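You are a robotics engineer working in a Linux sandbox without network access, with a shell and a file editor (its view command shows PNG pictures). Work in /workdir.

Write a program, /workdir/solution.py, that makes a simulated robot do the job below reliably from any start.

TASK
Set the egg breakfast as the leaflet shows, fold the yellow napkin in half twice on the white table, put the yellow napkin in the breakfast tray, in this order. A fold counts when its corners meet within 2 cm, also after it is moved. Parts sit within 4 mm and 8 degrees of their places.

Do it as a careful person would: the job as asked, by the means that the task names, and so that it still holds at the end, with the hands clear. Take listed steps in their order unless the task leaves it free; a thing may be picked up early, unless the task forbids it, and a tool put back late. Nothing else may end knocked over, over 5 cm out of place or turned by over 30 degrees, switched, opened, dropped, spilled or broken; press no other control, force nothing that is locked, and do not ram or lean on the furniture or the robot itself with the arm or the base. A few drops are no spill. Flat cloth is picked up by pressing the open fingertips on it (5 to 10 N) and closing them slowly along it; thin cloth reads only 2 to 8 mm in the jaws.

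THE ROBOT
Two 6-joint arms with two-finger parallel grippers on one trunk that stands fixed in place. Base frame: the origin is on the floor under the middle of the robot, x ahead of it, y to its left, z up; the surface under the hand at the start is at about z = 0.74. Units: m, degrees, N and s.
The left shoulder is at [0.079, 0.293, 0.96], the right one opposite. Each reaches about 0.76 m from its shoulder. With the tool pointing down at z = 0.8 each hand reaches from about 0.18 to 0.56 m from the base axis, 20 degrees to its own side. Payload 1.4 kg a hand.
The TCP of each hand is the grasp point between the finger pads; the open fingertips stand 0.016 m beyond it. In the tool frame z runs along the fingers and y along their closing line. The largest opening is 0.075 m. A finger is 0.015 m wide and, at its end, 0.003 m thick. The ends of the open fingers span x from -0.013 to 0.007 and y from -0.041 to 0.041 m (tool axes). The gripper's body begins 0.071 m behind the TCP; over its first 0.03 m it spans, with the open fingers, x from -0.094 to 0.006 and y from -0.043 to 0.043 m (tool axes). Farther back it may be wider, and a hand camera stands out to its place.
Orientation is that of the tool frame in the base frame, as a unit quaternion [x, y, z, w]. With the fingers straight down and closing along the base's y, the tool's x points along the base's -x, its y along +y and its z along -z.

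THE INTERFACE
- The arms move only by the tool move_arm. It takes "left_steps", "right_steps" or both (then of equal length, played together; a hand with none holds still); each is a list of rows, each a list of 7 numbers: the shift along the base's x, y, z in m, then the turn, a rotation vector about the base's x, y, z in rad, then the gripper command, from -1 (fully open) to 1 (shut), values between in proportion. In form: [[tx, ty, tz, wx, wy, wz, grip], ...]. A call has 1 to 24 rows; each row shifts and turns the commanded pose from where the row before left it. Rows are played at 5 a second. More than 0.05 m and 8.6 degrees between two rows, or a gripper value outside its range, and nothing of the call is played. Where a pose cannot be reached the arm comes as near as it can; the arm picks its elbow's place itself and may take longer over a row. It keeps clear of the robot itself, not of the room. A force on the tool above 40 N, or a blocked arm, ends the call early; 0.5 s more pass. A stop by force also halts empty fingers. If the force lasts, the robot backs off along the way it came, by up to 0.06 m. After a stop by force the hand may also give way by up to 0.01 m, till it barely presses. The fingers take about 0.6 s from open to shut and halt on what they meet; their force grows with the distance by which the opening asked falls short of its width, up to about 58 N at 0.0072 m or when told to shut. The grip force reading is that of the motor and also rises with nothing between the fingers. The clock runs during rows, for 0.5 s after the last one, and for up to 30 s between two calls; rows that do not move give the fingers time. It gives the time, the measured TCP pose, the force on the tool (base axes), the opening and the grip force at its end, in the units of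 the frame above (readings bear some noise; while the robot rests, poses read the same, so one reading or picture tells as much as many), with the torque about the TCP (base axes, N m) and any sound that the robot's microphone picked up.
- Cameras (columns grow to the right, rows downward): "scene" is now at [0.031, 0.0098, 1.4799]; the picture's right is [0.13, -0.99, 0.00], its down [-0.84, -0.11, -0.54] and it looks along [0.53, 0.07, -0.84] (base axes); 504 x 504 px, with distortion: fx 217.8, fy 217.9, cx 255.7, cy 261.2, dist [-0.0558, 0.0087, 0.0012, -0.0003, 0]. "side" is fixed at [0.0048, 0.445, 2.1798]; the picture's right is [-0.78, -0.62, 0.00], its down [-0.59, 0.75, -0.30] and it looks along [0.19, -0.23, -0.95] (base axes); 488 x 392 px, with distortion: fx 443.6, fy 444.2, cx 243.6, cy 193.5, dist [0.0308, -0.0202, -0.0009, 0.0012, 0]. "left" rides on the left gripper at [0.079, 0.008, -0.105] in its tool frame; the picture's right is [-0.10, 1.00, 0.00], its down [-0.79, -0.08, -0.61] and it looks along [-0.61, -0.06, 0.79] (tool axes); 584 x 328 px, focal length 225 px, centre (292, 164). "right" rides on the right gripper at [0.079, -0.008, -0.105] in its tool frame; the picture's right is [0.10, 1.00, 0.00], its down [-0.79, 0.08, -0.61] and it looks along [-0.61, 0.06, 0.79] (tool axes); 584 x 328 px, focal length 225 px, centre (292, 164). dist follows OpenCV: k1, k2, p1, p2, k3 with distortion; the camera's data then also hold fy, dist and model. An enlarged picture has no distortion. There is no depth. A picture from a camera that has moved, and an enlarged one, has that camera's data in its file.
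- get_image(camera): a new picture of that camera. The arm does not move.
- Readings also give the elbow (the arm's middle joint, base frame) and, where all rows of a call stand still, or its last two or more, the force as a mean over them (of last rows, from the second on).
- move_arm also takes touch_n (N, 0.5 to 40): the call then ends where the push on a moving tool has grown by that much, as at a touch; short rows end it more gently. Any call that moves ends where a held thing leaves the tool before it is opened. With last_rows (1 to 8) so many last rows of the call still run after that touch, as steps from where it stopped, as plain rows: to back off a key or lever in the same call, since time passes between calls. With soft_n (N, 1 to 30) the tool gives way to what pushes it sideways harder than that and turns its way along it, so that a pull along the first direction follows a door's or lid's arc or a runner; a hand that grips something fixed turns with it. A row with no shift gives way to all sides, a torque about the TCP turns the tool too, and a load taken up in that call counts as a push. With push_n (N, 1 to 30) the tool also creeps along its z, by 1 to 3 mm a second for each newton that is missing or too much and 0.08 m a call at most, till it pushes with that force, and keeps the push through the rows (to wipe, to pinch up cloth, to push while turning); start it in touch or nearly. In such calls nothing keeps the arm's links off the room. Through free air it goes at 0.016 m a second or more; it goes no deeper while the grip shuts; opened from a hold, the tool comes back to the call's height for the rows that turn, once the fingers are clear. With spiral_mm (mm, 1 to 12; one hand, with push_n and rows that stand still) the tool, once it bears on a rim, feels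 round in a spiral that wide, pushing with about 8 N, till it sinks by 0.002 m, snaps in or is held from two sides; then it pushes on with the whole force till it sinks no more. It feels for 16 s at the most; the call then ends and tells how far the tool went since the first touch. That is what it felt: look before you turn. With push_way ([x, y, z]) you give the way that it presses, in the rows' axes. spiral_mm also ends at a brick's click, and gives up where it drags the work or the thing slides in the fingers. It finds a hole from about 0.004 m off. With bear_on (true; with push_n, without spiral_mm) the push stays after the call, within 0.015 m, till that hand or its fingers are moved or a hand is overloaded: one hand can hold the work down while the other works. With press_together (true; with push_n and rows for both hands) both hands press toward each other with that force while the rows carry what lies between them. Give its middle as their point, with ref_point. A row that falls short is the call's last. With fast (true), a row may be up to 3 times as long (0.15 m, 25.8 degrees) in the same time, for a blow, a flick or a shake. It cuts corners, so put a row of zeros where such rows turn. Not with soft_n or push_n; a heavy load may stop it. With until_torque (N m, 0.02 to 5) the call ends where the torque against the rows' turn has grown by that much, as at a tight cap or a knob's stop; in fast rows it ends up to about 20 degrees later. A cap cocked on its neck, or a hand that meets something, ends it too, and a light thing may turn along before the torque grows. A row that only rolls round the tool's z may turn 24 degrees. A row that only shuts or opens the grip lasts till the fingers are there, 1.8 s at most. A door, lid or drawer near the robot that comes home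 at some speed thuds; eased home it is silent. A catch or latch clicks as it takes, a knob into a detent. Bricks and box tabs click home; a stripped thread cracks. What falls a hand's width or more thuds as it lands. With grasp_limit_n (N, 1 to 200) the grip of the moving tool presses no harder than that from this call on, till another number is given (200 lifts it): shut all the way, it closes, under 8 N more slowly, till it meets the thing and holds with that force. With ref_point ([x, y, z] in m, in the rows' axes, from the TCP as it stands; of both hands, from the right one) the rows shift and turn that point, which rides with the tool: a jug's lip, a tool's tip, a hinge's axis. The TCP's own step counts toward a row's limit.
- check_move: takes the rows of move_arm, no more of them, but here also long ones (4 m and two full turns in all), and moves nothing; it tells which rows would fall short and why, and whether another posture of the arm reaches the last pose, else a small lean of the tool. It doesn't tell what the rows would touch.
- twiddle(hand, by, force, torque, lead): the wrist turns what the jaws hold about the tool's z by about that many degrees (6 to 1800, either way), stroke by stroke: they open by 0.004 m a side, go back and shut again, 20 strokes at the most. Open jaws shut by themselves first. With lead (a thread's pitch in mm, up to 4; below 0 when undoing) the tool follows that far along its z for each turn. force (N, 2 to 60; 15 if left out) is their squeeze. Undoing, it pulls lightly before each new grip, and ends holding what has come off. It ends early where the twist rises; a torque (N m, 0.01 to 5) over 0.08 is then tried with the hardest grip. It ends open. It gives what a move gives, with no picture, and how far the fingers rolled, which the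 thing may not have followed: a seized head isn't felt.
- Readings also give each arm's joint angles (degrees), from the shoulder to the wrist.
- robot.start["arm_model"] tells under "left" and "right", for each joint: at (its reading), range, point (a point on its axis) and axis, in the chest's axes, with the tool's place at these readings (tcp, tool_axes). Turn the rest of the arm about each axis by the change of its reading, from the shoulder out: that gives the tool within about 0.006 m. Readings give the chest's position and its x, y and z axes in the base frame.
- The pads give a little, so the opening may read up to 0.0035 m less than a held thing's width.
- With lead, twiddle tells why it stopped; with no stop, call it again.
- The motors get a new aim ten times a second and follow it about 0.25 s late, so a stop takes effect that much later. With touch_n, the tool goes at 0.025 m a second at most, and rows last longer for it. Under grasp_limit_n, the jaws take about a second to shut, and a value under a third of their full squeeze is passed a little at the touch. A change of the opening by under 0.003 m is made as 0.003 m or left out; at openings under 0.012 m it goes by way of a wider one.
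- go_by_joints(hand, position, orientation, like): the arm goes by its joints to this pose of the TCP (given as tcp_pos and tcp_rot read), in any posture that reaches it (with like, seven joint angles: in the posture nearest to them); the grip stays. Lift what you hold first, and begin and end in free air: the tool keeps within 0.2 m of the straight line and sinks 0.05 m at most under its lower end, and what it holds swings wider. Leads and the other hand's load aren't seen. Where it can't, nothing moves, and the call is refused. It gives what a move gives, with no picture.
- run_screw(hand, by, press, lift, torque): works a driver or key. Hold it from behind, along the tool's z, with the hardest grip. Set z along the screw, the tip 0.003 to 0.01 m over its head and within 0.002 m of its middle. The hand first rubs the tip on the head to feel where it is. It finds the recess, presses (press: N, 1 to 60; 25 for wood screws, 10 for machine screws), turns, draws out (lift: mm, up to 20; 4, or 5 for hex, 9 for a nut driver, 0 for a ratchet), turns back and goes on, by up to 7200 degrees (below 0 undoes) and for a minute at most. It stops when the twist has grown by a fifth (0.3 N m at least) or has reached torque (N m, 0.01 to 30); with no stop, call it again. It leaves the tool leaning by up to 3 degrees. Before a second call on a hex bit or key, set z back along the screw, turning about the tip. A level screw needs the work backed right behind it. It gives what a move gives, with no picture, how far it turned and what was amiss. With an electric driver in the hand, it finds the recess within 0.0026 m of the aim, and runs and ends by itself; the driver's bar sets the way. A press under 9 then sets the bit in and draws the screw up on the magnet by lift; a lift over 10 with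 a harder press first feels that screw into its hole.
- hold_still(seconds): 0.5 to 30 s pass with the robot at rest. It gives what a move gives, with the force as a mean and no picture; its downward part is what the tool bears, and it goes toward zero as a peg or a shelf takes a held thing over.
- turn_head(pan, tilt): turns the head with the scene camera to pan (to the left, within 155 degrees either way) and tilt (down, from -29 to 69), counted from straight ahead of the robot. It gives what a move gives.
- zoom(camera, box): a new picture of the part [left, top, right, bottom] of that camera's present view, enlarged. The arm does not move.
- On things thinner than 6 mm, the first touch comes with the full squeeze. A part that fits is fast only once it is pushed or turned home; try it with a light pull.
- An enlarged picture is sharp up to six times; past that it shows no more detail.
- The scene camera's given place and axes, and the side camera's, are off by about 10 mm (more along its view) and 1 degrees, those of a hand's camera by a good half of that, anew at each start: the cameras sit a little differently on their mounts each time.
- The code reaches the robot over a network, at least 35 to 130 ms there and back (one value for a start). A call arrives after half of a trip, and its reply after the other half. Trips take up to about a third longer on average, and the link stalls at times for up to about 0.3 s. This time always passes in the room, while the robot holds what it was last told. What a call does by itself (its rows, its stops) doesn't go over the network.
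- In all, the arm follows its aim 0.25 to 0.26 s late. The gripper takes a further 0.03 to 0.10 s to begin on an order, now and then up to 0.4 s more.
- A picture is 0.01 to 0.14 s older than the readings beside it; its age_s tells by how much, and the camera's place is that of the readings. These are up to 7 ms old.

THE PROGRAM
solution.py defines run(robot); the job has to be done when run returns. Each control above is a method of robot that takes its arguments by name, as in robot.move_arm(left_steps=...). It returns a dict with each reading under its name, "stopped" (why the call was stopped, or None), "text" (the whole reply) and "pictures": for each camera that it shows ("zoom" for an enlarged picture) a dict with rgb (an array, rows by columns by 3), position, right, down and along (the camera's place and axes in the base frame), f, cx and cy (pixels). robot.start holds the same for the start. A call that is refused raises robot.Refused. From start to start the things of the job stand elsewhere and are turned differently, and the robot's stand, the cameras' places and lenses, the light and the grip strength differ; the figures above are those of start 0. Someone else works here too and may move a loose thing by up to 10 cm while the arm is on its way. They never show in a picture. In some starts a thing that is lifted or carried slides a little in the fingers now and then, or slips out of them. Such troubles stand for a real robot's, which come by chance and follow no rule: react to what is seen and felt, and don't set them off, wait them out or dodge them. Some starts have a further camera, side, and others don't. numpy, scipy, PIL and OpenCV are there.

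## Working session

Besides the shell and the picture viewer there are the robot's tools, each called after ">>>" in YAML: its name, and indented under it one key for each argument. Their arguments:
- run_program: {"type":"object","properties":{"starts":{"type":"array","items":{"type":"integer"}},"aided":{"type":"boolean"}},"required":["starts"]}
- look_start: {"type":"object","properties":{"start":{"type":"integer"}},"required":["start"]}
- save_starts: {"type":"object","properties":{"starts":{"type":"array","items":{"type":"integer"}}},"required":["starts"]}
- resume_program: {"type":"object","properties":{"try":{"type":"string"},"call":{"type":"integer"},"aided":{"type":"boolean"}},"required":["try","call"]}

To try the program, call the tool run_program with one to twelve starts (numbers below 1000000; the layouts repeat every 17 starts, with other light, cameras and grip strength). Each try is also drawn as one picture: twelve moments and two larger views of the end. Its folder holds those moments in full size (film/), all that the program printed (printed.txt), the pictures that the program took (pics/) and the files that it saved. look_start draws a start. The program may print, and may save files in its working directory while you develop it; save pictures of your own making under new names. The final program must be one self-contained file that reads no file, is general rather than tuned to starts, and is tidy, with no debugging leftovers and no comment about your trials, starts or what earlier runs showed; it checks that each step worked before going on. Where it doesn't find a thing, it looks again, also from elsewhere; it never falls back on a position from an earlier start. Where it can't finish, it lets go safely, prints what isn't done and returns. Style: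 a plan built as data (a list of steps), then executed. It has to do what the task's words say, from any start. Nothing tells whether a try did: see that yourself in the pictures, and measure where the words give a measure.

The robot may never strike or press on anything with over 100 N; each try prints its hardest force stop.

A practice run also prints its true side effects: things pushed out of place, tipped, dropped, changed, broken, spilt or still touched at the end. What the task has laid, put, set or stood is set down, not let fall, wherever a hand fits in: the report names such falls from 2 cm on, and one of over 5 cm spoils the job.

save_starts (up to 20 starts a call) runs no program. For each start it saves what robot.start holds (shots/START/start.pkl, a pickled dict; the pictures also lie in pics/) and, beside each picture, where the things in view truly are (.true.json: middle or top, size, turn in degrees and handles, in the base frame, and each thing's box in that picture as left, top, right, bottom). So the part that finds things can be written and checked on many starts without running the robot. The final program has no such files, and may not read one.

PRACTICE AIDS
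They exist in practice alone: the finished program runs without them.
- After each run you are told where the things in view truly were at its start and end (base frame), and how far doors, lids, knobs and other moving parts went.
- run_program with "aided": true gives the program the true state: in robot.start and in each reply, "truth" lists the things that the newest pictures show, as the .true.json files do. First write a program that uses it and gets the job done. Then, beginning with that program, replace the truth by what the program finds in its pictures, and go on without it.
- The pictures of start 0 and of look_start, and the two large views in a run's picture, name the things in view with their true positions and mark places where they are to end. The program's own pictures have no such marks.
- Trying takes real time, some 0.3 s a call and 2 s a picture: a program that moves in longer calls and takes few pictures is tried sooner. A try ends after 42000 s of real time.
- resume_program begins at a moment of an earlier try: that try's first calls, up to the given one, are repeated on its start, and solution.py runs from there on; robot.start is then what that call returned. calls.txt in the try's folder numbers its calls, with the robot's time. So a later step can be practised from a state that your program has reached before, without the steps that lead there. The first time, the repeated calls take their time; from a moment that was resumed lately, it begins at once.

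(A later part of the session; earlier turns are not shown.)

View /workdir/tmp/m.png

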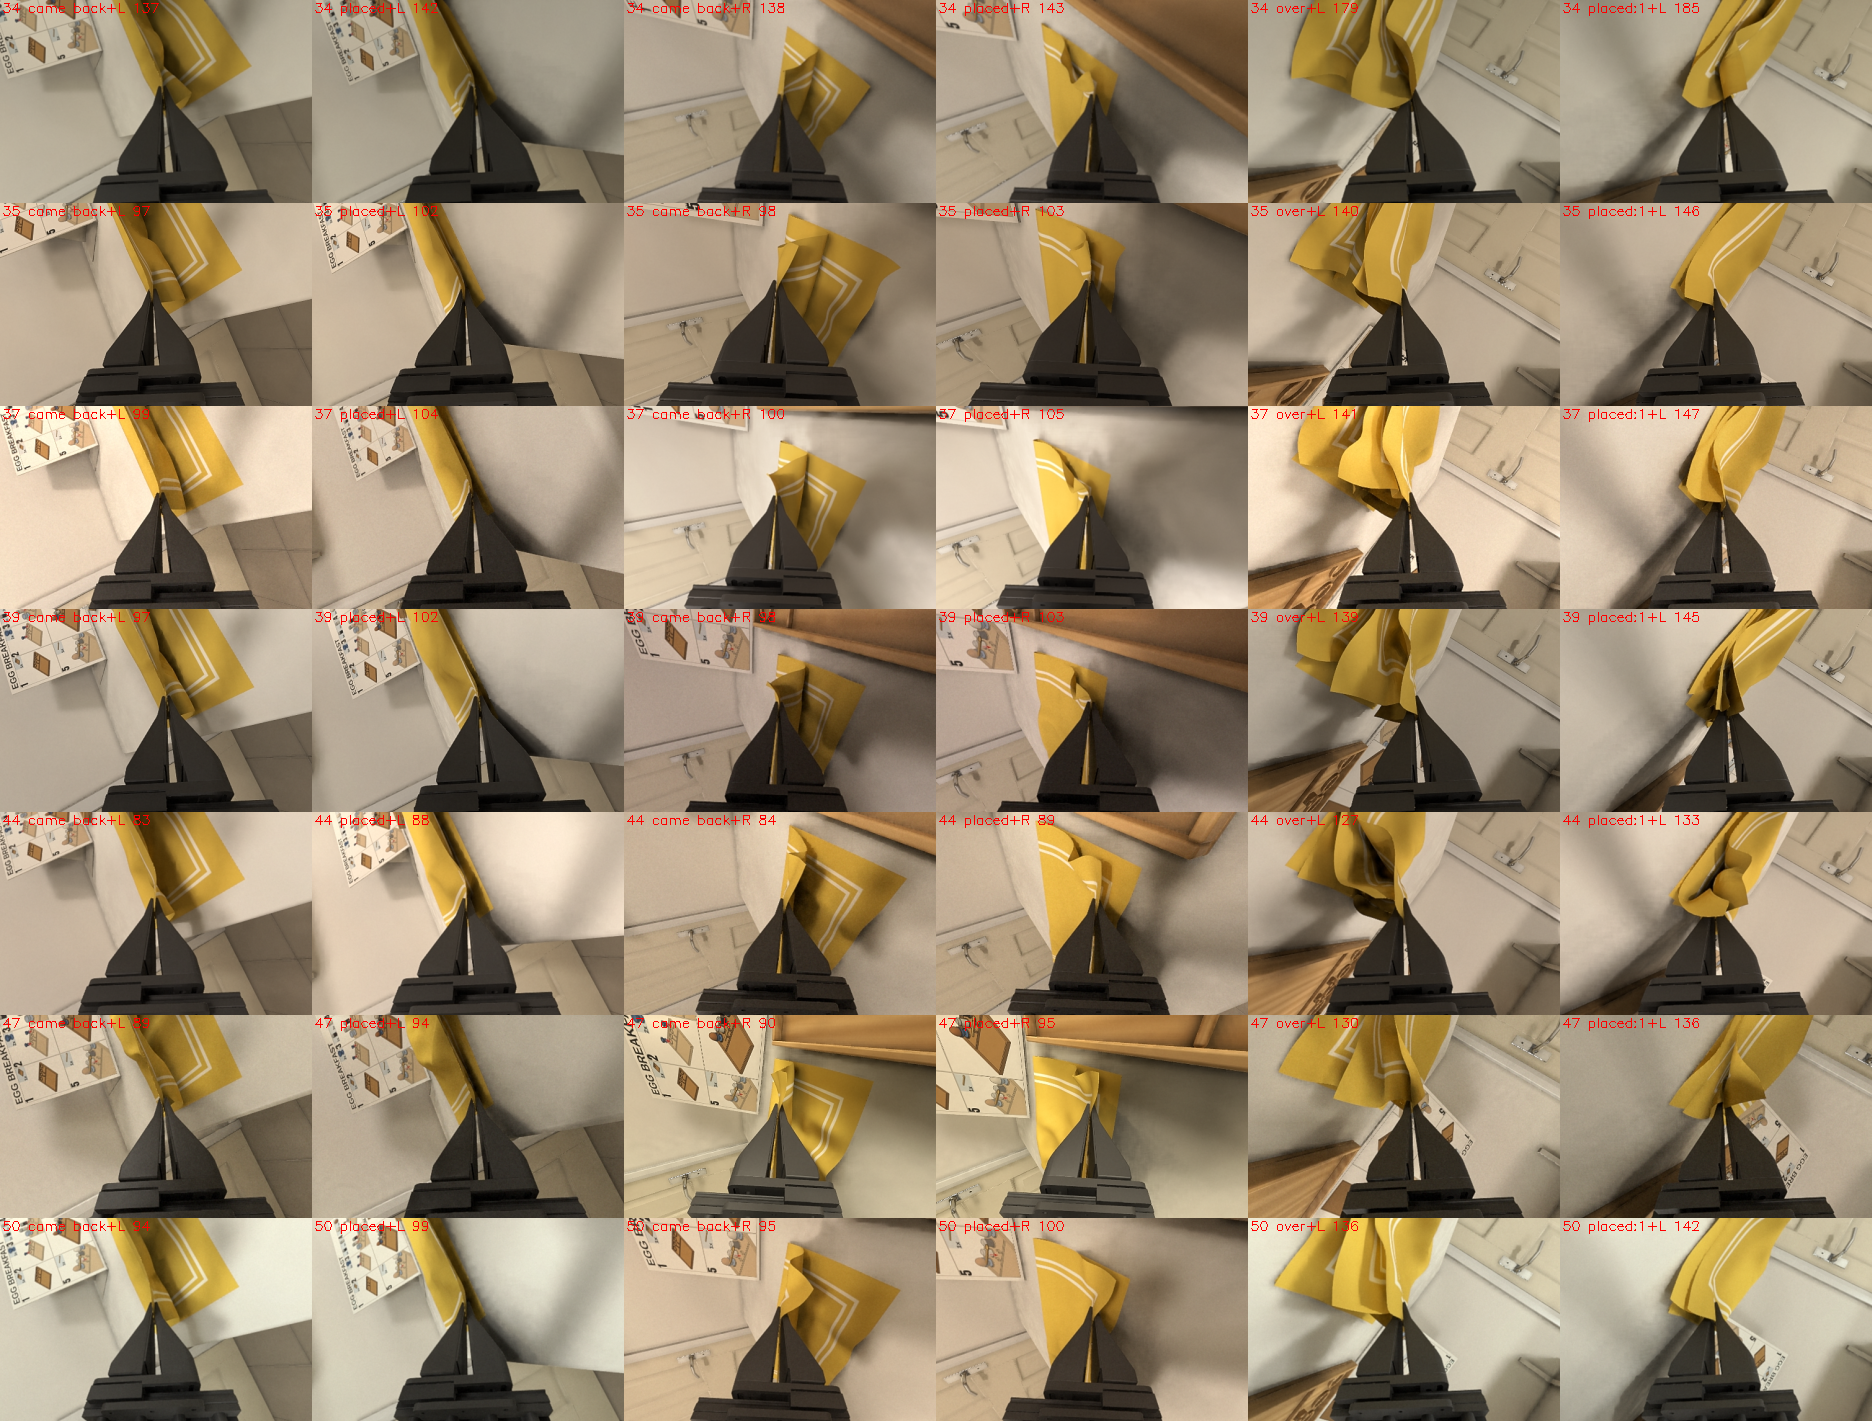

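```bash
cd /workdir; ls src; wc -l src/p*.py; cat build.sh
```

```text
dev.py
e1.py
e10.py
e11.py
e12.py
e13.py
e14.py
e15.py
e16.py
e17.py
e18.py
e19.py
e2.py
e20.py
e21.py
e22.py
e23.py
e3.py
e4.py
e5.py
e6.py
e7.py
e8.py
e9.py
exp_base.py
kin.py
off.py
p1_math.py
p2_vision.py
p3_shapes.py
p4_robot.py
p5_belief.py
p6_find.py
p7_cell.py
p8_parts.py
vis0.py
x_cloth.py
x_cone.py
x_f2.py
x_f3.py
x_face.py
x_flap.py
x_fold.py
x_parts.py
x_two.py
  142 src/p1_math.py
  263 src/p2_vision.py
  302 src/p3_shapes.py
  275 src/p4_robot.py
  111 src/p5_belief.py
   71 src/p6_find.py
  126 src/p7_cell.py
  513 src/p8_parts.py
 1803 total
#!/bin/bash
cd /workdir
if [ -z "$1" ]; then cat src/p[0-9]*.py > solution.py; else cat src/p[0-9]*.py src/dev.py "$@" > solution.py; fi
python3 - <<'P'
import ast,collections
t=ast.parse(open('solution.py').read()); n=collections.Counter()
for s in t.body:
    if isinstance(s,(ast.FunctionDef,ast.ClassDef)): n[s.name]+=1
    elif isinstance(s,ast.Assign):
        for x in s.targets:
            for y in ast.walk(x):
                if isinstance(y,ast.Name) and isinstance(y.ctx,ast.Store): n[y.id]+=1
print('duplicates:',[k for k,v in n.items() if v>1])
P
wc -l solution.py
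```

```bash
cd /workdir; cat src/p1*.py; cat src/p4*.py
```

```text
"""Sets the egg breakfast, folds the napkin twice and lays it in the tray.

Everything is found by fitting the outlines of known shapes to camera pictures.  Poses are 4 x 4
matrices in the base frame; lengths are metres and angles radians, unless a name says degrees.
"""
import copy
from contextlib import suppress

import cv2
import numpy as np
from scipy.ndimage import maximum_filter, uniform_filter1d
from scipy.spatial.transform import Rotation

MM = 1e-3
DEG = np.pi / 180
TABLE = 0.74
X, Y, Z = np.eye(3)


class Trouble(Exception):
    """A step didn't go as planned."""


# ---------------------------------------------------------------- geometry

def unit(v):
    v = np.asarray(v, float)
    return v / (np.linalg.norm(v, axis=-1, keepdims=True) + 1e-12)


def norm(v):
    return float(np.linalg.norm(v))


def first(entry):
    return entry[0]


def wrap(angle):
    return (angle + np.pi) % (2 * np.pi) - np.pi


def heading(v):
    return float(np.arctan2(v[1], v[0]))


def level(angle):
    """The level direction with that heading."""
    return np.array([np.cos(angle), np.sin(angle), 0])


def between(a, b):
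    """The rotation vector that turns one direction into another."""
    axis = np.cross(a, b)
    return unit(axis) * np.arctan2(norm(axis), a @ b)


def rot(vector):
    return cv2.Rodrigues(np.asarray(vector, float))[0]


def rotvec(matrix):
    return Rotation.from_matrix(matrix[:3, :3]).as_rotvec()


def pose(position=(0, 0, 0), rotation=None):
    T = np.eye(4)
    T[:3, 3] = position
    if rotation is not None:
        T[:3, :3] = rotation
    return T


def inv(T):
    return pose(-T[:3, :3].T @ T[:3, 3], T[:3, :3].T)


def apply(T, points):
    return np.asarray(points) @ T[:3, :3].T + T[:3, 3]


def shifted(T, by):
    return pose(T[:3, 3] + by, T[:3, :3])


def nudge(x, pivot):
    """The motion that turns by x[3:] about the pivot and then shifts by x[:3]."""
    R = rot(x[3:])
    return pose(pivot + x[:3] - R @ pivot, R)


def motion(T, pivot):
    """The inverse of nudge."""
    return np.r_[apply(T, pivot) - pivot, rotvec(T)]


def blend(A, B, share):
    return nudge(share * motion(B @ inv(A), A[:3, 3]), A[:3, 3]) @ A


def spread(shift, turn, frame=np.eye(3)):
    """The covariance of a pose from its standard deviations along and about the axes of a frame."""
    axes = np.kron(np.eye(2), frame[:3, :3]) * np.r_[np.ones(3) * shift, np.ones(3) * turn]
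    return axes @ axes.T


def pointing(yaw, tilt=0.0, lean=0.0):
    """A tool rotation: fingers down, tipped towards the heading yaw by tilt and to its left by lean."""
    return rot(yaw * Z) @ rot(lean * X) @ rot(-tilt * Y) @ np.diag([-1.0, 1.0, -1.0])


def segment(a, b, n):
    """Points along a straight edge, each with the step to the next."""
    a, b = np.asarray(a, float), np.asarray(b, float)
    return np.c_[a + (np.arange(n)[:, None] + 0.5) / n * (b - a), np.tile((b - a) / n, (n, 1))]


def circle(centre, radius, n):
    """Points and steps round a level circle, anticlockwise."""
    a = np.arange(n) * 2 * np.pi / n
    c, s = np.cos(a), np.sin(a)
    return np.c_[centre + radius * np.c_[c, s, 0 * a], a[1] * radius * np.c_[-s, c, 0 * a]]


def backwards(edges):
    return edges * [1, 1, 1, -1, -1, -1]


def box(x0, x1, y0, y1, z0=TABLE, z1=TABLE):
    return np.array([[x, y, z] for x in (x0, x1) for y in (y0, y1) for z in (z0, z1)])


def outside(points, low, high):
    """The signed distances of points from a box."""
    d = np.maximum(low - points, points - high)
    return np.linalg.norm(np.maximum(d, 0), axis=-1) + np.minimum(d.max(-1), 0)


def lattice(rows, *others):
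    """All sums of one row from each of some arrays."""
    return (np.asarray(rows)[:, None] + (lattice(*others) if others else 0 * X)).reshape(-1, 3)


# ---------------------------------------------------------------- the robot

OPEN = 75 * MM
TIP = 16 * MM * Z


class Arm:
    """One arm's kinematics and readings, and the aim that its soft joints need to reach a pose."""
    UPPER, FORE, WRIST, HAND = 0.264, np.array([0.245, 0, 0.06]), 0.074, np.array([0.044, 0, 0.1664])
    FLANGE = np.array([[0, 0, 1.0], [0, 1, 0], [-1, 0, 0]])
    LOW, HIGH = np.radians([[-140, -85, 24, -86, -86, -115], [140, 114, 165, 86, 86, 115]])
    FRICTION = np.radians([0.3, 0.85, 0.6, 0.5, 0.35, 0.4])
    STIFFNESS = np.array([80, 80, 80, 10, 10, 10])
    SHELL = MM * np.array([[-44, 0, -125, 38], [86, -8, -114, 17], [60, -8, -110, 8], [35, -8, -105, 8]] +
                          [[x, y, -91, 20] for x in (-12, -44, -76) for y in (-36, 0, 36)])
    FINGER = MM * np.array([[5, 1.5, 14, 2], [-3, 1.5, 14, 2], [4, 3, 3, 3.5], [-12, 3, 4, 3.5], [2, 4, -10, 5],
                            [-12, 4, -10, 5], [-26, 4, -10, 5], [-1, 8, -26, 8], [-22, 8, -26, 8], [-42, 7, -27, 7],
                            [-5, 12, -48, 12], [-32, 12, -48, 12], [-62, 11, -49, 11], [-80, 11, -62, 11]])
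    BACKLASH = np.radians([0.18, 0, 0, 0.05, 0.07, 0.1])

    def __init__(self, side, start):
        self.side, self.sign = side, 1 if side == 'left' else -1
        self.base = np.array(start['chest position']) + [0.06, 0.3 * self.sign, 0]
        self.errors = np.zeros(15)
        self.read(start)
        self.aim, self.goal, self.way, self.opening = self.forward(self.q), self.q, np.zeros(6), OPEN
        self.push, self.load = np.zeros(3), None
        self.lag = np.c_[np.zeros(6), self.FRICTION]
        self.doubt = np.array([np.diag([f, f / 4]) ** 2 for f in self.FRICTION])
        self.mount = inv(self.aim) @ Picture.placed(start['pictures'][side])

    def read(self, reply):
        turn = Rotation.from_quat(reply[self.side + '_tcp_rot']).as_matrix()
        self.q = self.inverse(pose(reply[self.side + '_tcp_pos'], turn))
        self.gap = reply[self.side + '_finger_gap']
        self.force = np.array(reply[self.side + '_wrist_force'])

    def links(self, q):
        """The places of the elbow, of the wrist's two joints and of its motor, and the tool's pose."""
        plane = rot(q[0] * Z)
        elbow = self.base + plane @ (0.02 * X + self.UPPER * rot(q[1] * Y) @ Z)
        knuckle = elbow + plane @ rot((q[1] + q[2] - np.pi / 2) * Y) @ self.FORE
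        hand = plane @ rot((q[1] + q[2] + q[3] - np.pi / 2) * Y)
        wrist = knuckle + self.WRIST * hand[:, 0]
        R = hand @ rot(q[4] * Z) @ rot(q[5] * X) @ self.FLANGE
        return elbow, knuckle, wrist, wrist + 0.065 * hand[:, 2], pose(wrist + R @ self.HAND, R)

    def forward(self, q):
        return self.links(q)[-1]

    def spheres(self, T, opening):
        """Centres and radii of spheres that make up the arm with its tool at T, the fingers last."""
        elbow, knuckle, wrist, motor, _ = self.links(self.inverse(T))
        shares = np.linspace(0, 1, 7)[:, None]
        crook = elbow + 0.3 * rot(0.5 * unit(np.cross(knuckle - elbow, elbow - self.base))) @ (knuckle - elbow)
        links = np.vstack([self.base + shares * (elbow - self.base), crook + shares * (knuckle - crook), wrist, motor])
        radii = np.array([60, 45, 40, 40, 40, 48, 55, 52, 46, 40, 40, 40, 42, 44, 42, 44]) * MM
        hand = np.vstack([self.SHELL * [1, -self.sign, 1, 1]] +
                         [(self.FINGER + [0, opening / 2, 0, 0]) * [1, side, 1, 1] for side in (-1, 1)])
        return np.vstack([links, apply(T, hand[:, :3])]), np.r_[radii, hand[:, 3]]

    def guard(self, T):
        """How far the arm stays from the room that the robot keeps free round its deck, mast and shoulder."""
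        centres, radii = self.spheres(T, OPEN)
        radii[[13, 17]] += 10 * MM
        radii[-2 * len(self.FINGER):] += 12 * MM
        centres, radii = centres[9:], radii[9:]
        deck = outside(centres, [-1, -0.427, 0.788], [0.16, 0.427, 0.848])
        mast = np.hypot(centres[:, 0] + 0.038, centres[:, 1]) - 0.02
        shoulder = np.linalg.norm(np.maximum(centres - self.base, [-1, -1, 0]), axis=1) - 0.056
        return float((np.min([deck, mast, shoulder], axis=0) - radii).min())

    def inverse(self, T):
        """The joint angles for a pose; beyond the arm's reach the elbow is under its limit."""
        wrist = apply(T, -self.HAND) - self.base
        swing = heading(wrist)
        M = rot(-swing * Z) @ T[:3, :3] @ self.FLANGE.T
        pitch = np.arctan2(-M[2, 0], M[0, 0])
        out = np.hypot(wrist[0], wrist[1]) - 0.02 - self.WRIST * np.cos(pitch)
        up = wrist[2] + self.WRIST * np.sin(pitch)
        fore = norm(self.FORE)
        cosine = (out ** 2 + up ** 2 - self.UPPER ** 2 - fore ** 2) / (2 * self.UPPER * fore)
        bend = np.arccos(max(cosine, -1)) if cosine < 1 else -np.sqrt(2 * cosine - 2)
        shoulder = np.arctan2(out, up) - np.arctan2(fore * np.sin(bend), self.UPPER + fore * np.cos(bend))
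        elbow = bend + np.arctan2(self.FORE[2], self.FORE[0])
        return np.array([swing, shoulder, elbow, wrap(pitch + np.pi / 2 - shoulder - elbow),
                         np.arcsin(np.clip(M[1, 0], -1, 1)), np.arctan2(-M[1, 2], M[1, 1])])

    def slip(self, q, errors):
        """How far the links stand from the motors' angles: by a fixed offset and by their weight."""
        upper, fore, hand = np.sin(q[1]), np.sin(q[1] + q[2] - 0.24), np.sin(q[1] + q[2] + q[3])
        return errors[:6] + np.r_[0, errors[6:9] * [upper + 0.6 * fore, fore + 0.4 * hand, hand], 0, 0]

    def true(self, q, errors):
        """Where the tool truly is at these motor angles, given the errors of the joints and the base."""
        return nudge(errors[9:], self.base) @ self.forward(q + self.slip(q, errors) - self.way * self.BACKLASH)

    @property
    def pose(self):
        return self.true(self.q, self.errors)

    @property
    def target(self):
        """The true pose that the tool was last sent to."""
        return self.true(self.goal, self.errors)

    def joints(self, T):
        """The motor angles that bring the tool truly to a pose."""
        q = self.inverse(inv(nudge(self.errors[9:], self.base)) @ T)
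        return q - self.slip(q - self.errors[:6], self.errors) + self.way * self.BACKLASH

    def margin(self, T):
        """How far the joints stay from their limits at a pose; below zero it is out of reach."""
        q = self.joints(T)
        return float(np.minimum(q - self.LOW, self.HIGH - q).min())

    def slack(self, T):
        """How much farther out than a pose the arm could reach."""
        q = self.joints(T)
        fore, offset = norm(self.FORE), np.arctan2(self.FORE[2], self.FORE[0])
        most, now = (np.sqrt(self.UPPER ** 2 + fore ** 2 + 2 * self.UPPER * fore * np.cos(elbow - offset))
                     for elbow in (self.LOW[2], q[2]))
        return most - now

    def line(self, T, speed=0.12, start=None):
        """Poses, one for each row, that ease along the straight line to T."""
        start = self.target if start is None else start
        step = motion(T @ inv(start), start[:3, 3])
        return [blend(start, T, s) for s in eased(max(norm(step[:3]), 0.25 * norm(step[3:])), speed)]

    def sweep(self, T, speed=0.18, rise=0.0, start=None):
        """Poses that ease to T by an even turn of all joints, with the shoulder raised on the way."""
        start = self.target if start is None else start
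        a, b = self.inverse(start), self.inverse(T)
        length = max(norm(T[:3, 3] - start[:3, 3]), np.abs((b - a) * [0.45, 0.4, 0.35, 0.25, 0.25, 0.25]).max())
        return [self.forward(a + s * (b - a) - rise * (1 - (2 * s - 1) ** 4) * np.eye(6)[1])
                for s in eased(length + 0.6 * rise, speed)]

    def aim_at(self, T, push=None):
        """The pose to command: each joint is aimed past its goal by as much as it trails."""
        push = self.push if push is None else push
        step = self.joints(T) - self.goal
        self.way = np.where(np.abs(step) > 0.04 * DEG, np.sign(step), self.way)
        self.goal = np.where(np.abs(step) > 0.04 * DEG, self.joints(T), self.goal)
        return self.forward(self.goal + self.lag[:, 0] + self.way * self.lag[:, 1] + self.give(self.goal, push))

    def give(self, q, push):
        """How far the joints give way when the fingertips exert a push."""
        if not push.any():
            return np.zeros(6)
        tips = np.array([apply(self.forward(q + step), TIP) for step in 1e-5 * np.eye(7, 6)])
        return (tips[:6] - tips[6]) / 1e-5 @ push / self.STIFFNESS

    def learn(self, before):
        """Updates the joints' lags after a free move from the angles `before`."""
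        trailing = self.inverse(self.aim) - self.q
        travel = norm(self.q - before)
        for j, way in enumerate(self.way):
            self.doubt[j] += np.diag([0.3, 0.15]) ** 2 * self.FRICTION[j] ** 2 * (0.05 + min(travel, 1))
            h = np.array([1, way])
            noise = 0.06 * DEG if way else self.FRICTION[j]
            gain = self.doubt[j] @ h / (h @ self.doubt[j] @ h + noise ** 2)
            self.lag[j] += gain * (trailing[j] - h @ self.lag[j])
            self.doubt[j] -= np.outer(gain, h @ self.doubt[j])
        self.lag[:, 1] = np.clip(self.lag[:, 1], 0.3 * self.FRICTION, 2.5 * self.FRICTION)

    def lose_track(self):
        """Guesses the command after the robot has changed it by itself."""
        self.goal = self.q
        self.aim = self.forward(self.q + self.way * self.lag[:, 1])
        self.lag[:, 0] = 0
        self.doubt[:, 0, 0] += (2 * self.FRICTION) ** 2


def eased(length, speed):
    """The shares of a way that are done after each row, with a soft start and end."""
    n = max(1, int(np.ceil(5 * length / speed + min(2.0, length / (3 * MM)) - 1)))
    rates = np.minimum(np.minimum(np.arange(n) + 1, n - np.arange(n)), 2.5)
    return np.cumsum(rates) / rates.sum()


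def grip_command(opening):
    return float(np.clip(1 - 2 * opening / OPEN, -1, 1))


class Body:
    """Both arms and the cameras."""

    def __init__(self, robot):
        self.robot = robot
        self.left, self.right = self.arms = [Arm(side, robot.start) for side in ('left', 'right')]
        self.lenses = dict(robot.start['pictures'])

    def call(self, control, **arguments):
        reply = getattr(self.robot, control)(**arguments)
        for arm in self.arms:
            arm.read(reply)
        return reply

    def play(self, aims, openings=None, **options):
        """Commands the aims, a list of poses for each arm, row by row.  Returns the last reply."""
        rows = {arm: [] for arm in aims}
        for k in range(max(map(len, aims.values()))):
            steps = {}
            for arm, path in aims.items():
                aim = path[min(k, len(path) - 1)]
                steps[arm], arm.aim = motion(aim @ inv(arm.aim), arm.aim[:3, 3]), aim
                if openings and arm in openings:
                    arm.opening = openings[arm][min(k, len(openings[arm]) - 1)]
            parts = 1 + int(max(max(norm(s[:3]) / 0.049, norm(s[3:]) / (8.4 * DEG)) for s in steps.values()))
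            for arm, step in steps.items():
                rows[arm] += [[*(step / parts).tolist(), grip_command(arm.opening)]] * parts
        count = len(next(iter(rows.values())))
        size = int(np.ceil(count / np.ceil(count / 24)))
        for k in range(0, count, size):
            reply = self.call('move_arm', **{arm.side + '_steps': r[k:k + size] for arm, r in rows.items()}, **options)
            short = "robot's body" in reply['text']
            if reply['stopped'] or short:
                break
        if reply['stopped'] or short:
            for arm in aims:
                arm.lose_track()
        if short:
            raise Trouble('an arm came too near the robot itself')
        return reply

    def move(self, paths, openings=None, rest=0, free=True, pushes=None, **options):
        """Takes the tools along true poses, with a push for each row if given.

        Only a move through free air teaches the joints' lags.
        """
        before = {arm: arm.q for arm in paths}
        for arm, path in paths.items():
            if arm.margin(path[-1]) < -1.5 * DEG:
                raise Trouble(f'the {arm.side} arm cannot reach there')
        aims = {arm: [arm.aim_at(T, None if pushes is None else pushes[min(k, len(pushes) - 1)])
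                      for k, T in enumerate(path + path[-1:] * rest)] for arm, path in paths.items()}
        reply = self.play(aims, openings, **options)
        if reply['stopped'] and free:
            raise Trouble('a move was stopped: ' + str(reply['stopped']))
        for arm in paths:
            if free:
                arm.learn(before[arm])
        return reply

    def settle(self, targets, within=0.6 * MM, tries=4):
        """Corrects the tools until they rest at their targets."""
        for _ in range(tries):
            off = {arm: T for arm, T in targets.items() if norm(arm.pose[:3, 3] - T[:3, 3]) > within}
            if not off:
                break
            for arm in off:
                arm.goal = arm.q
            self.move({arm: [T] for arm, T in off.items()}, rest=1)

    def adjust(self, arm, T, speed=0.05, **options):
        """Takes a tool from where it has come to rest to a pose nearby."""
        arm.goal = arm.q
        return self.move({arm: arm.line(T, speed)}, rest=1, **options)

    def grip(self, arm, opening, rows=1, **options):
        """Changes the opening evenly over so many rows."""
        openings = np.linspace(min(arm.opening, OPEN), opening, rows + 1)[1:]
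        return self.play({arm: [arm.aim] * rows}, {arm: openings}, **options)

    def picture(self, camera, box=None):
        """The camera's whole picture, or an enlarged part of it."""
        if box is None:
            return Picture(self.robot.get_image(camera=camera)['pictures'][camera])
        return Picture(self.robot.zoom(camera=camera, box=[int(round(v)) for v in box])['pictures']['zoom'])

    def turn_head(self, pan, tilt):
        self.call('turn_head', pan=pan, tilt=tilt)
        self.lenses['scene'] = self.robot.get_image(camera='scene')['pictures']['scene']
```

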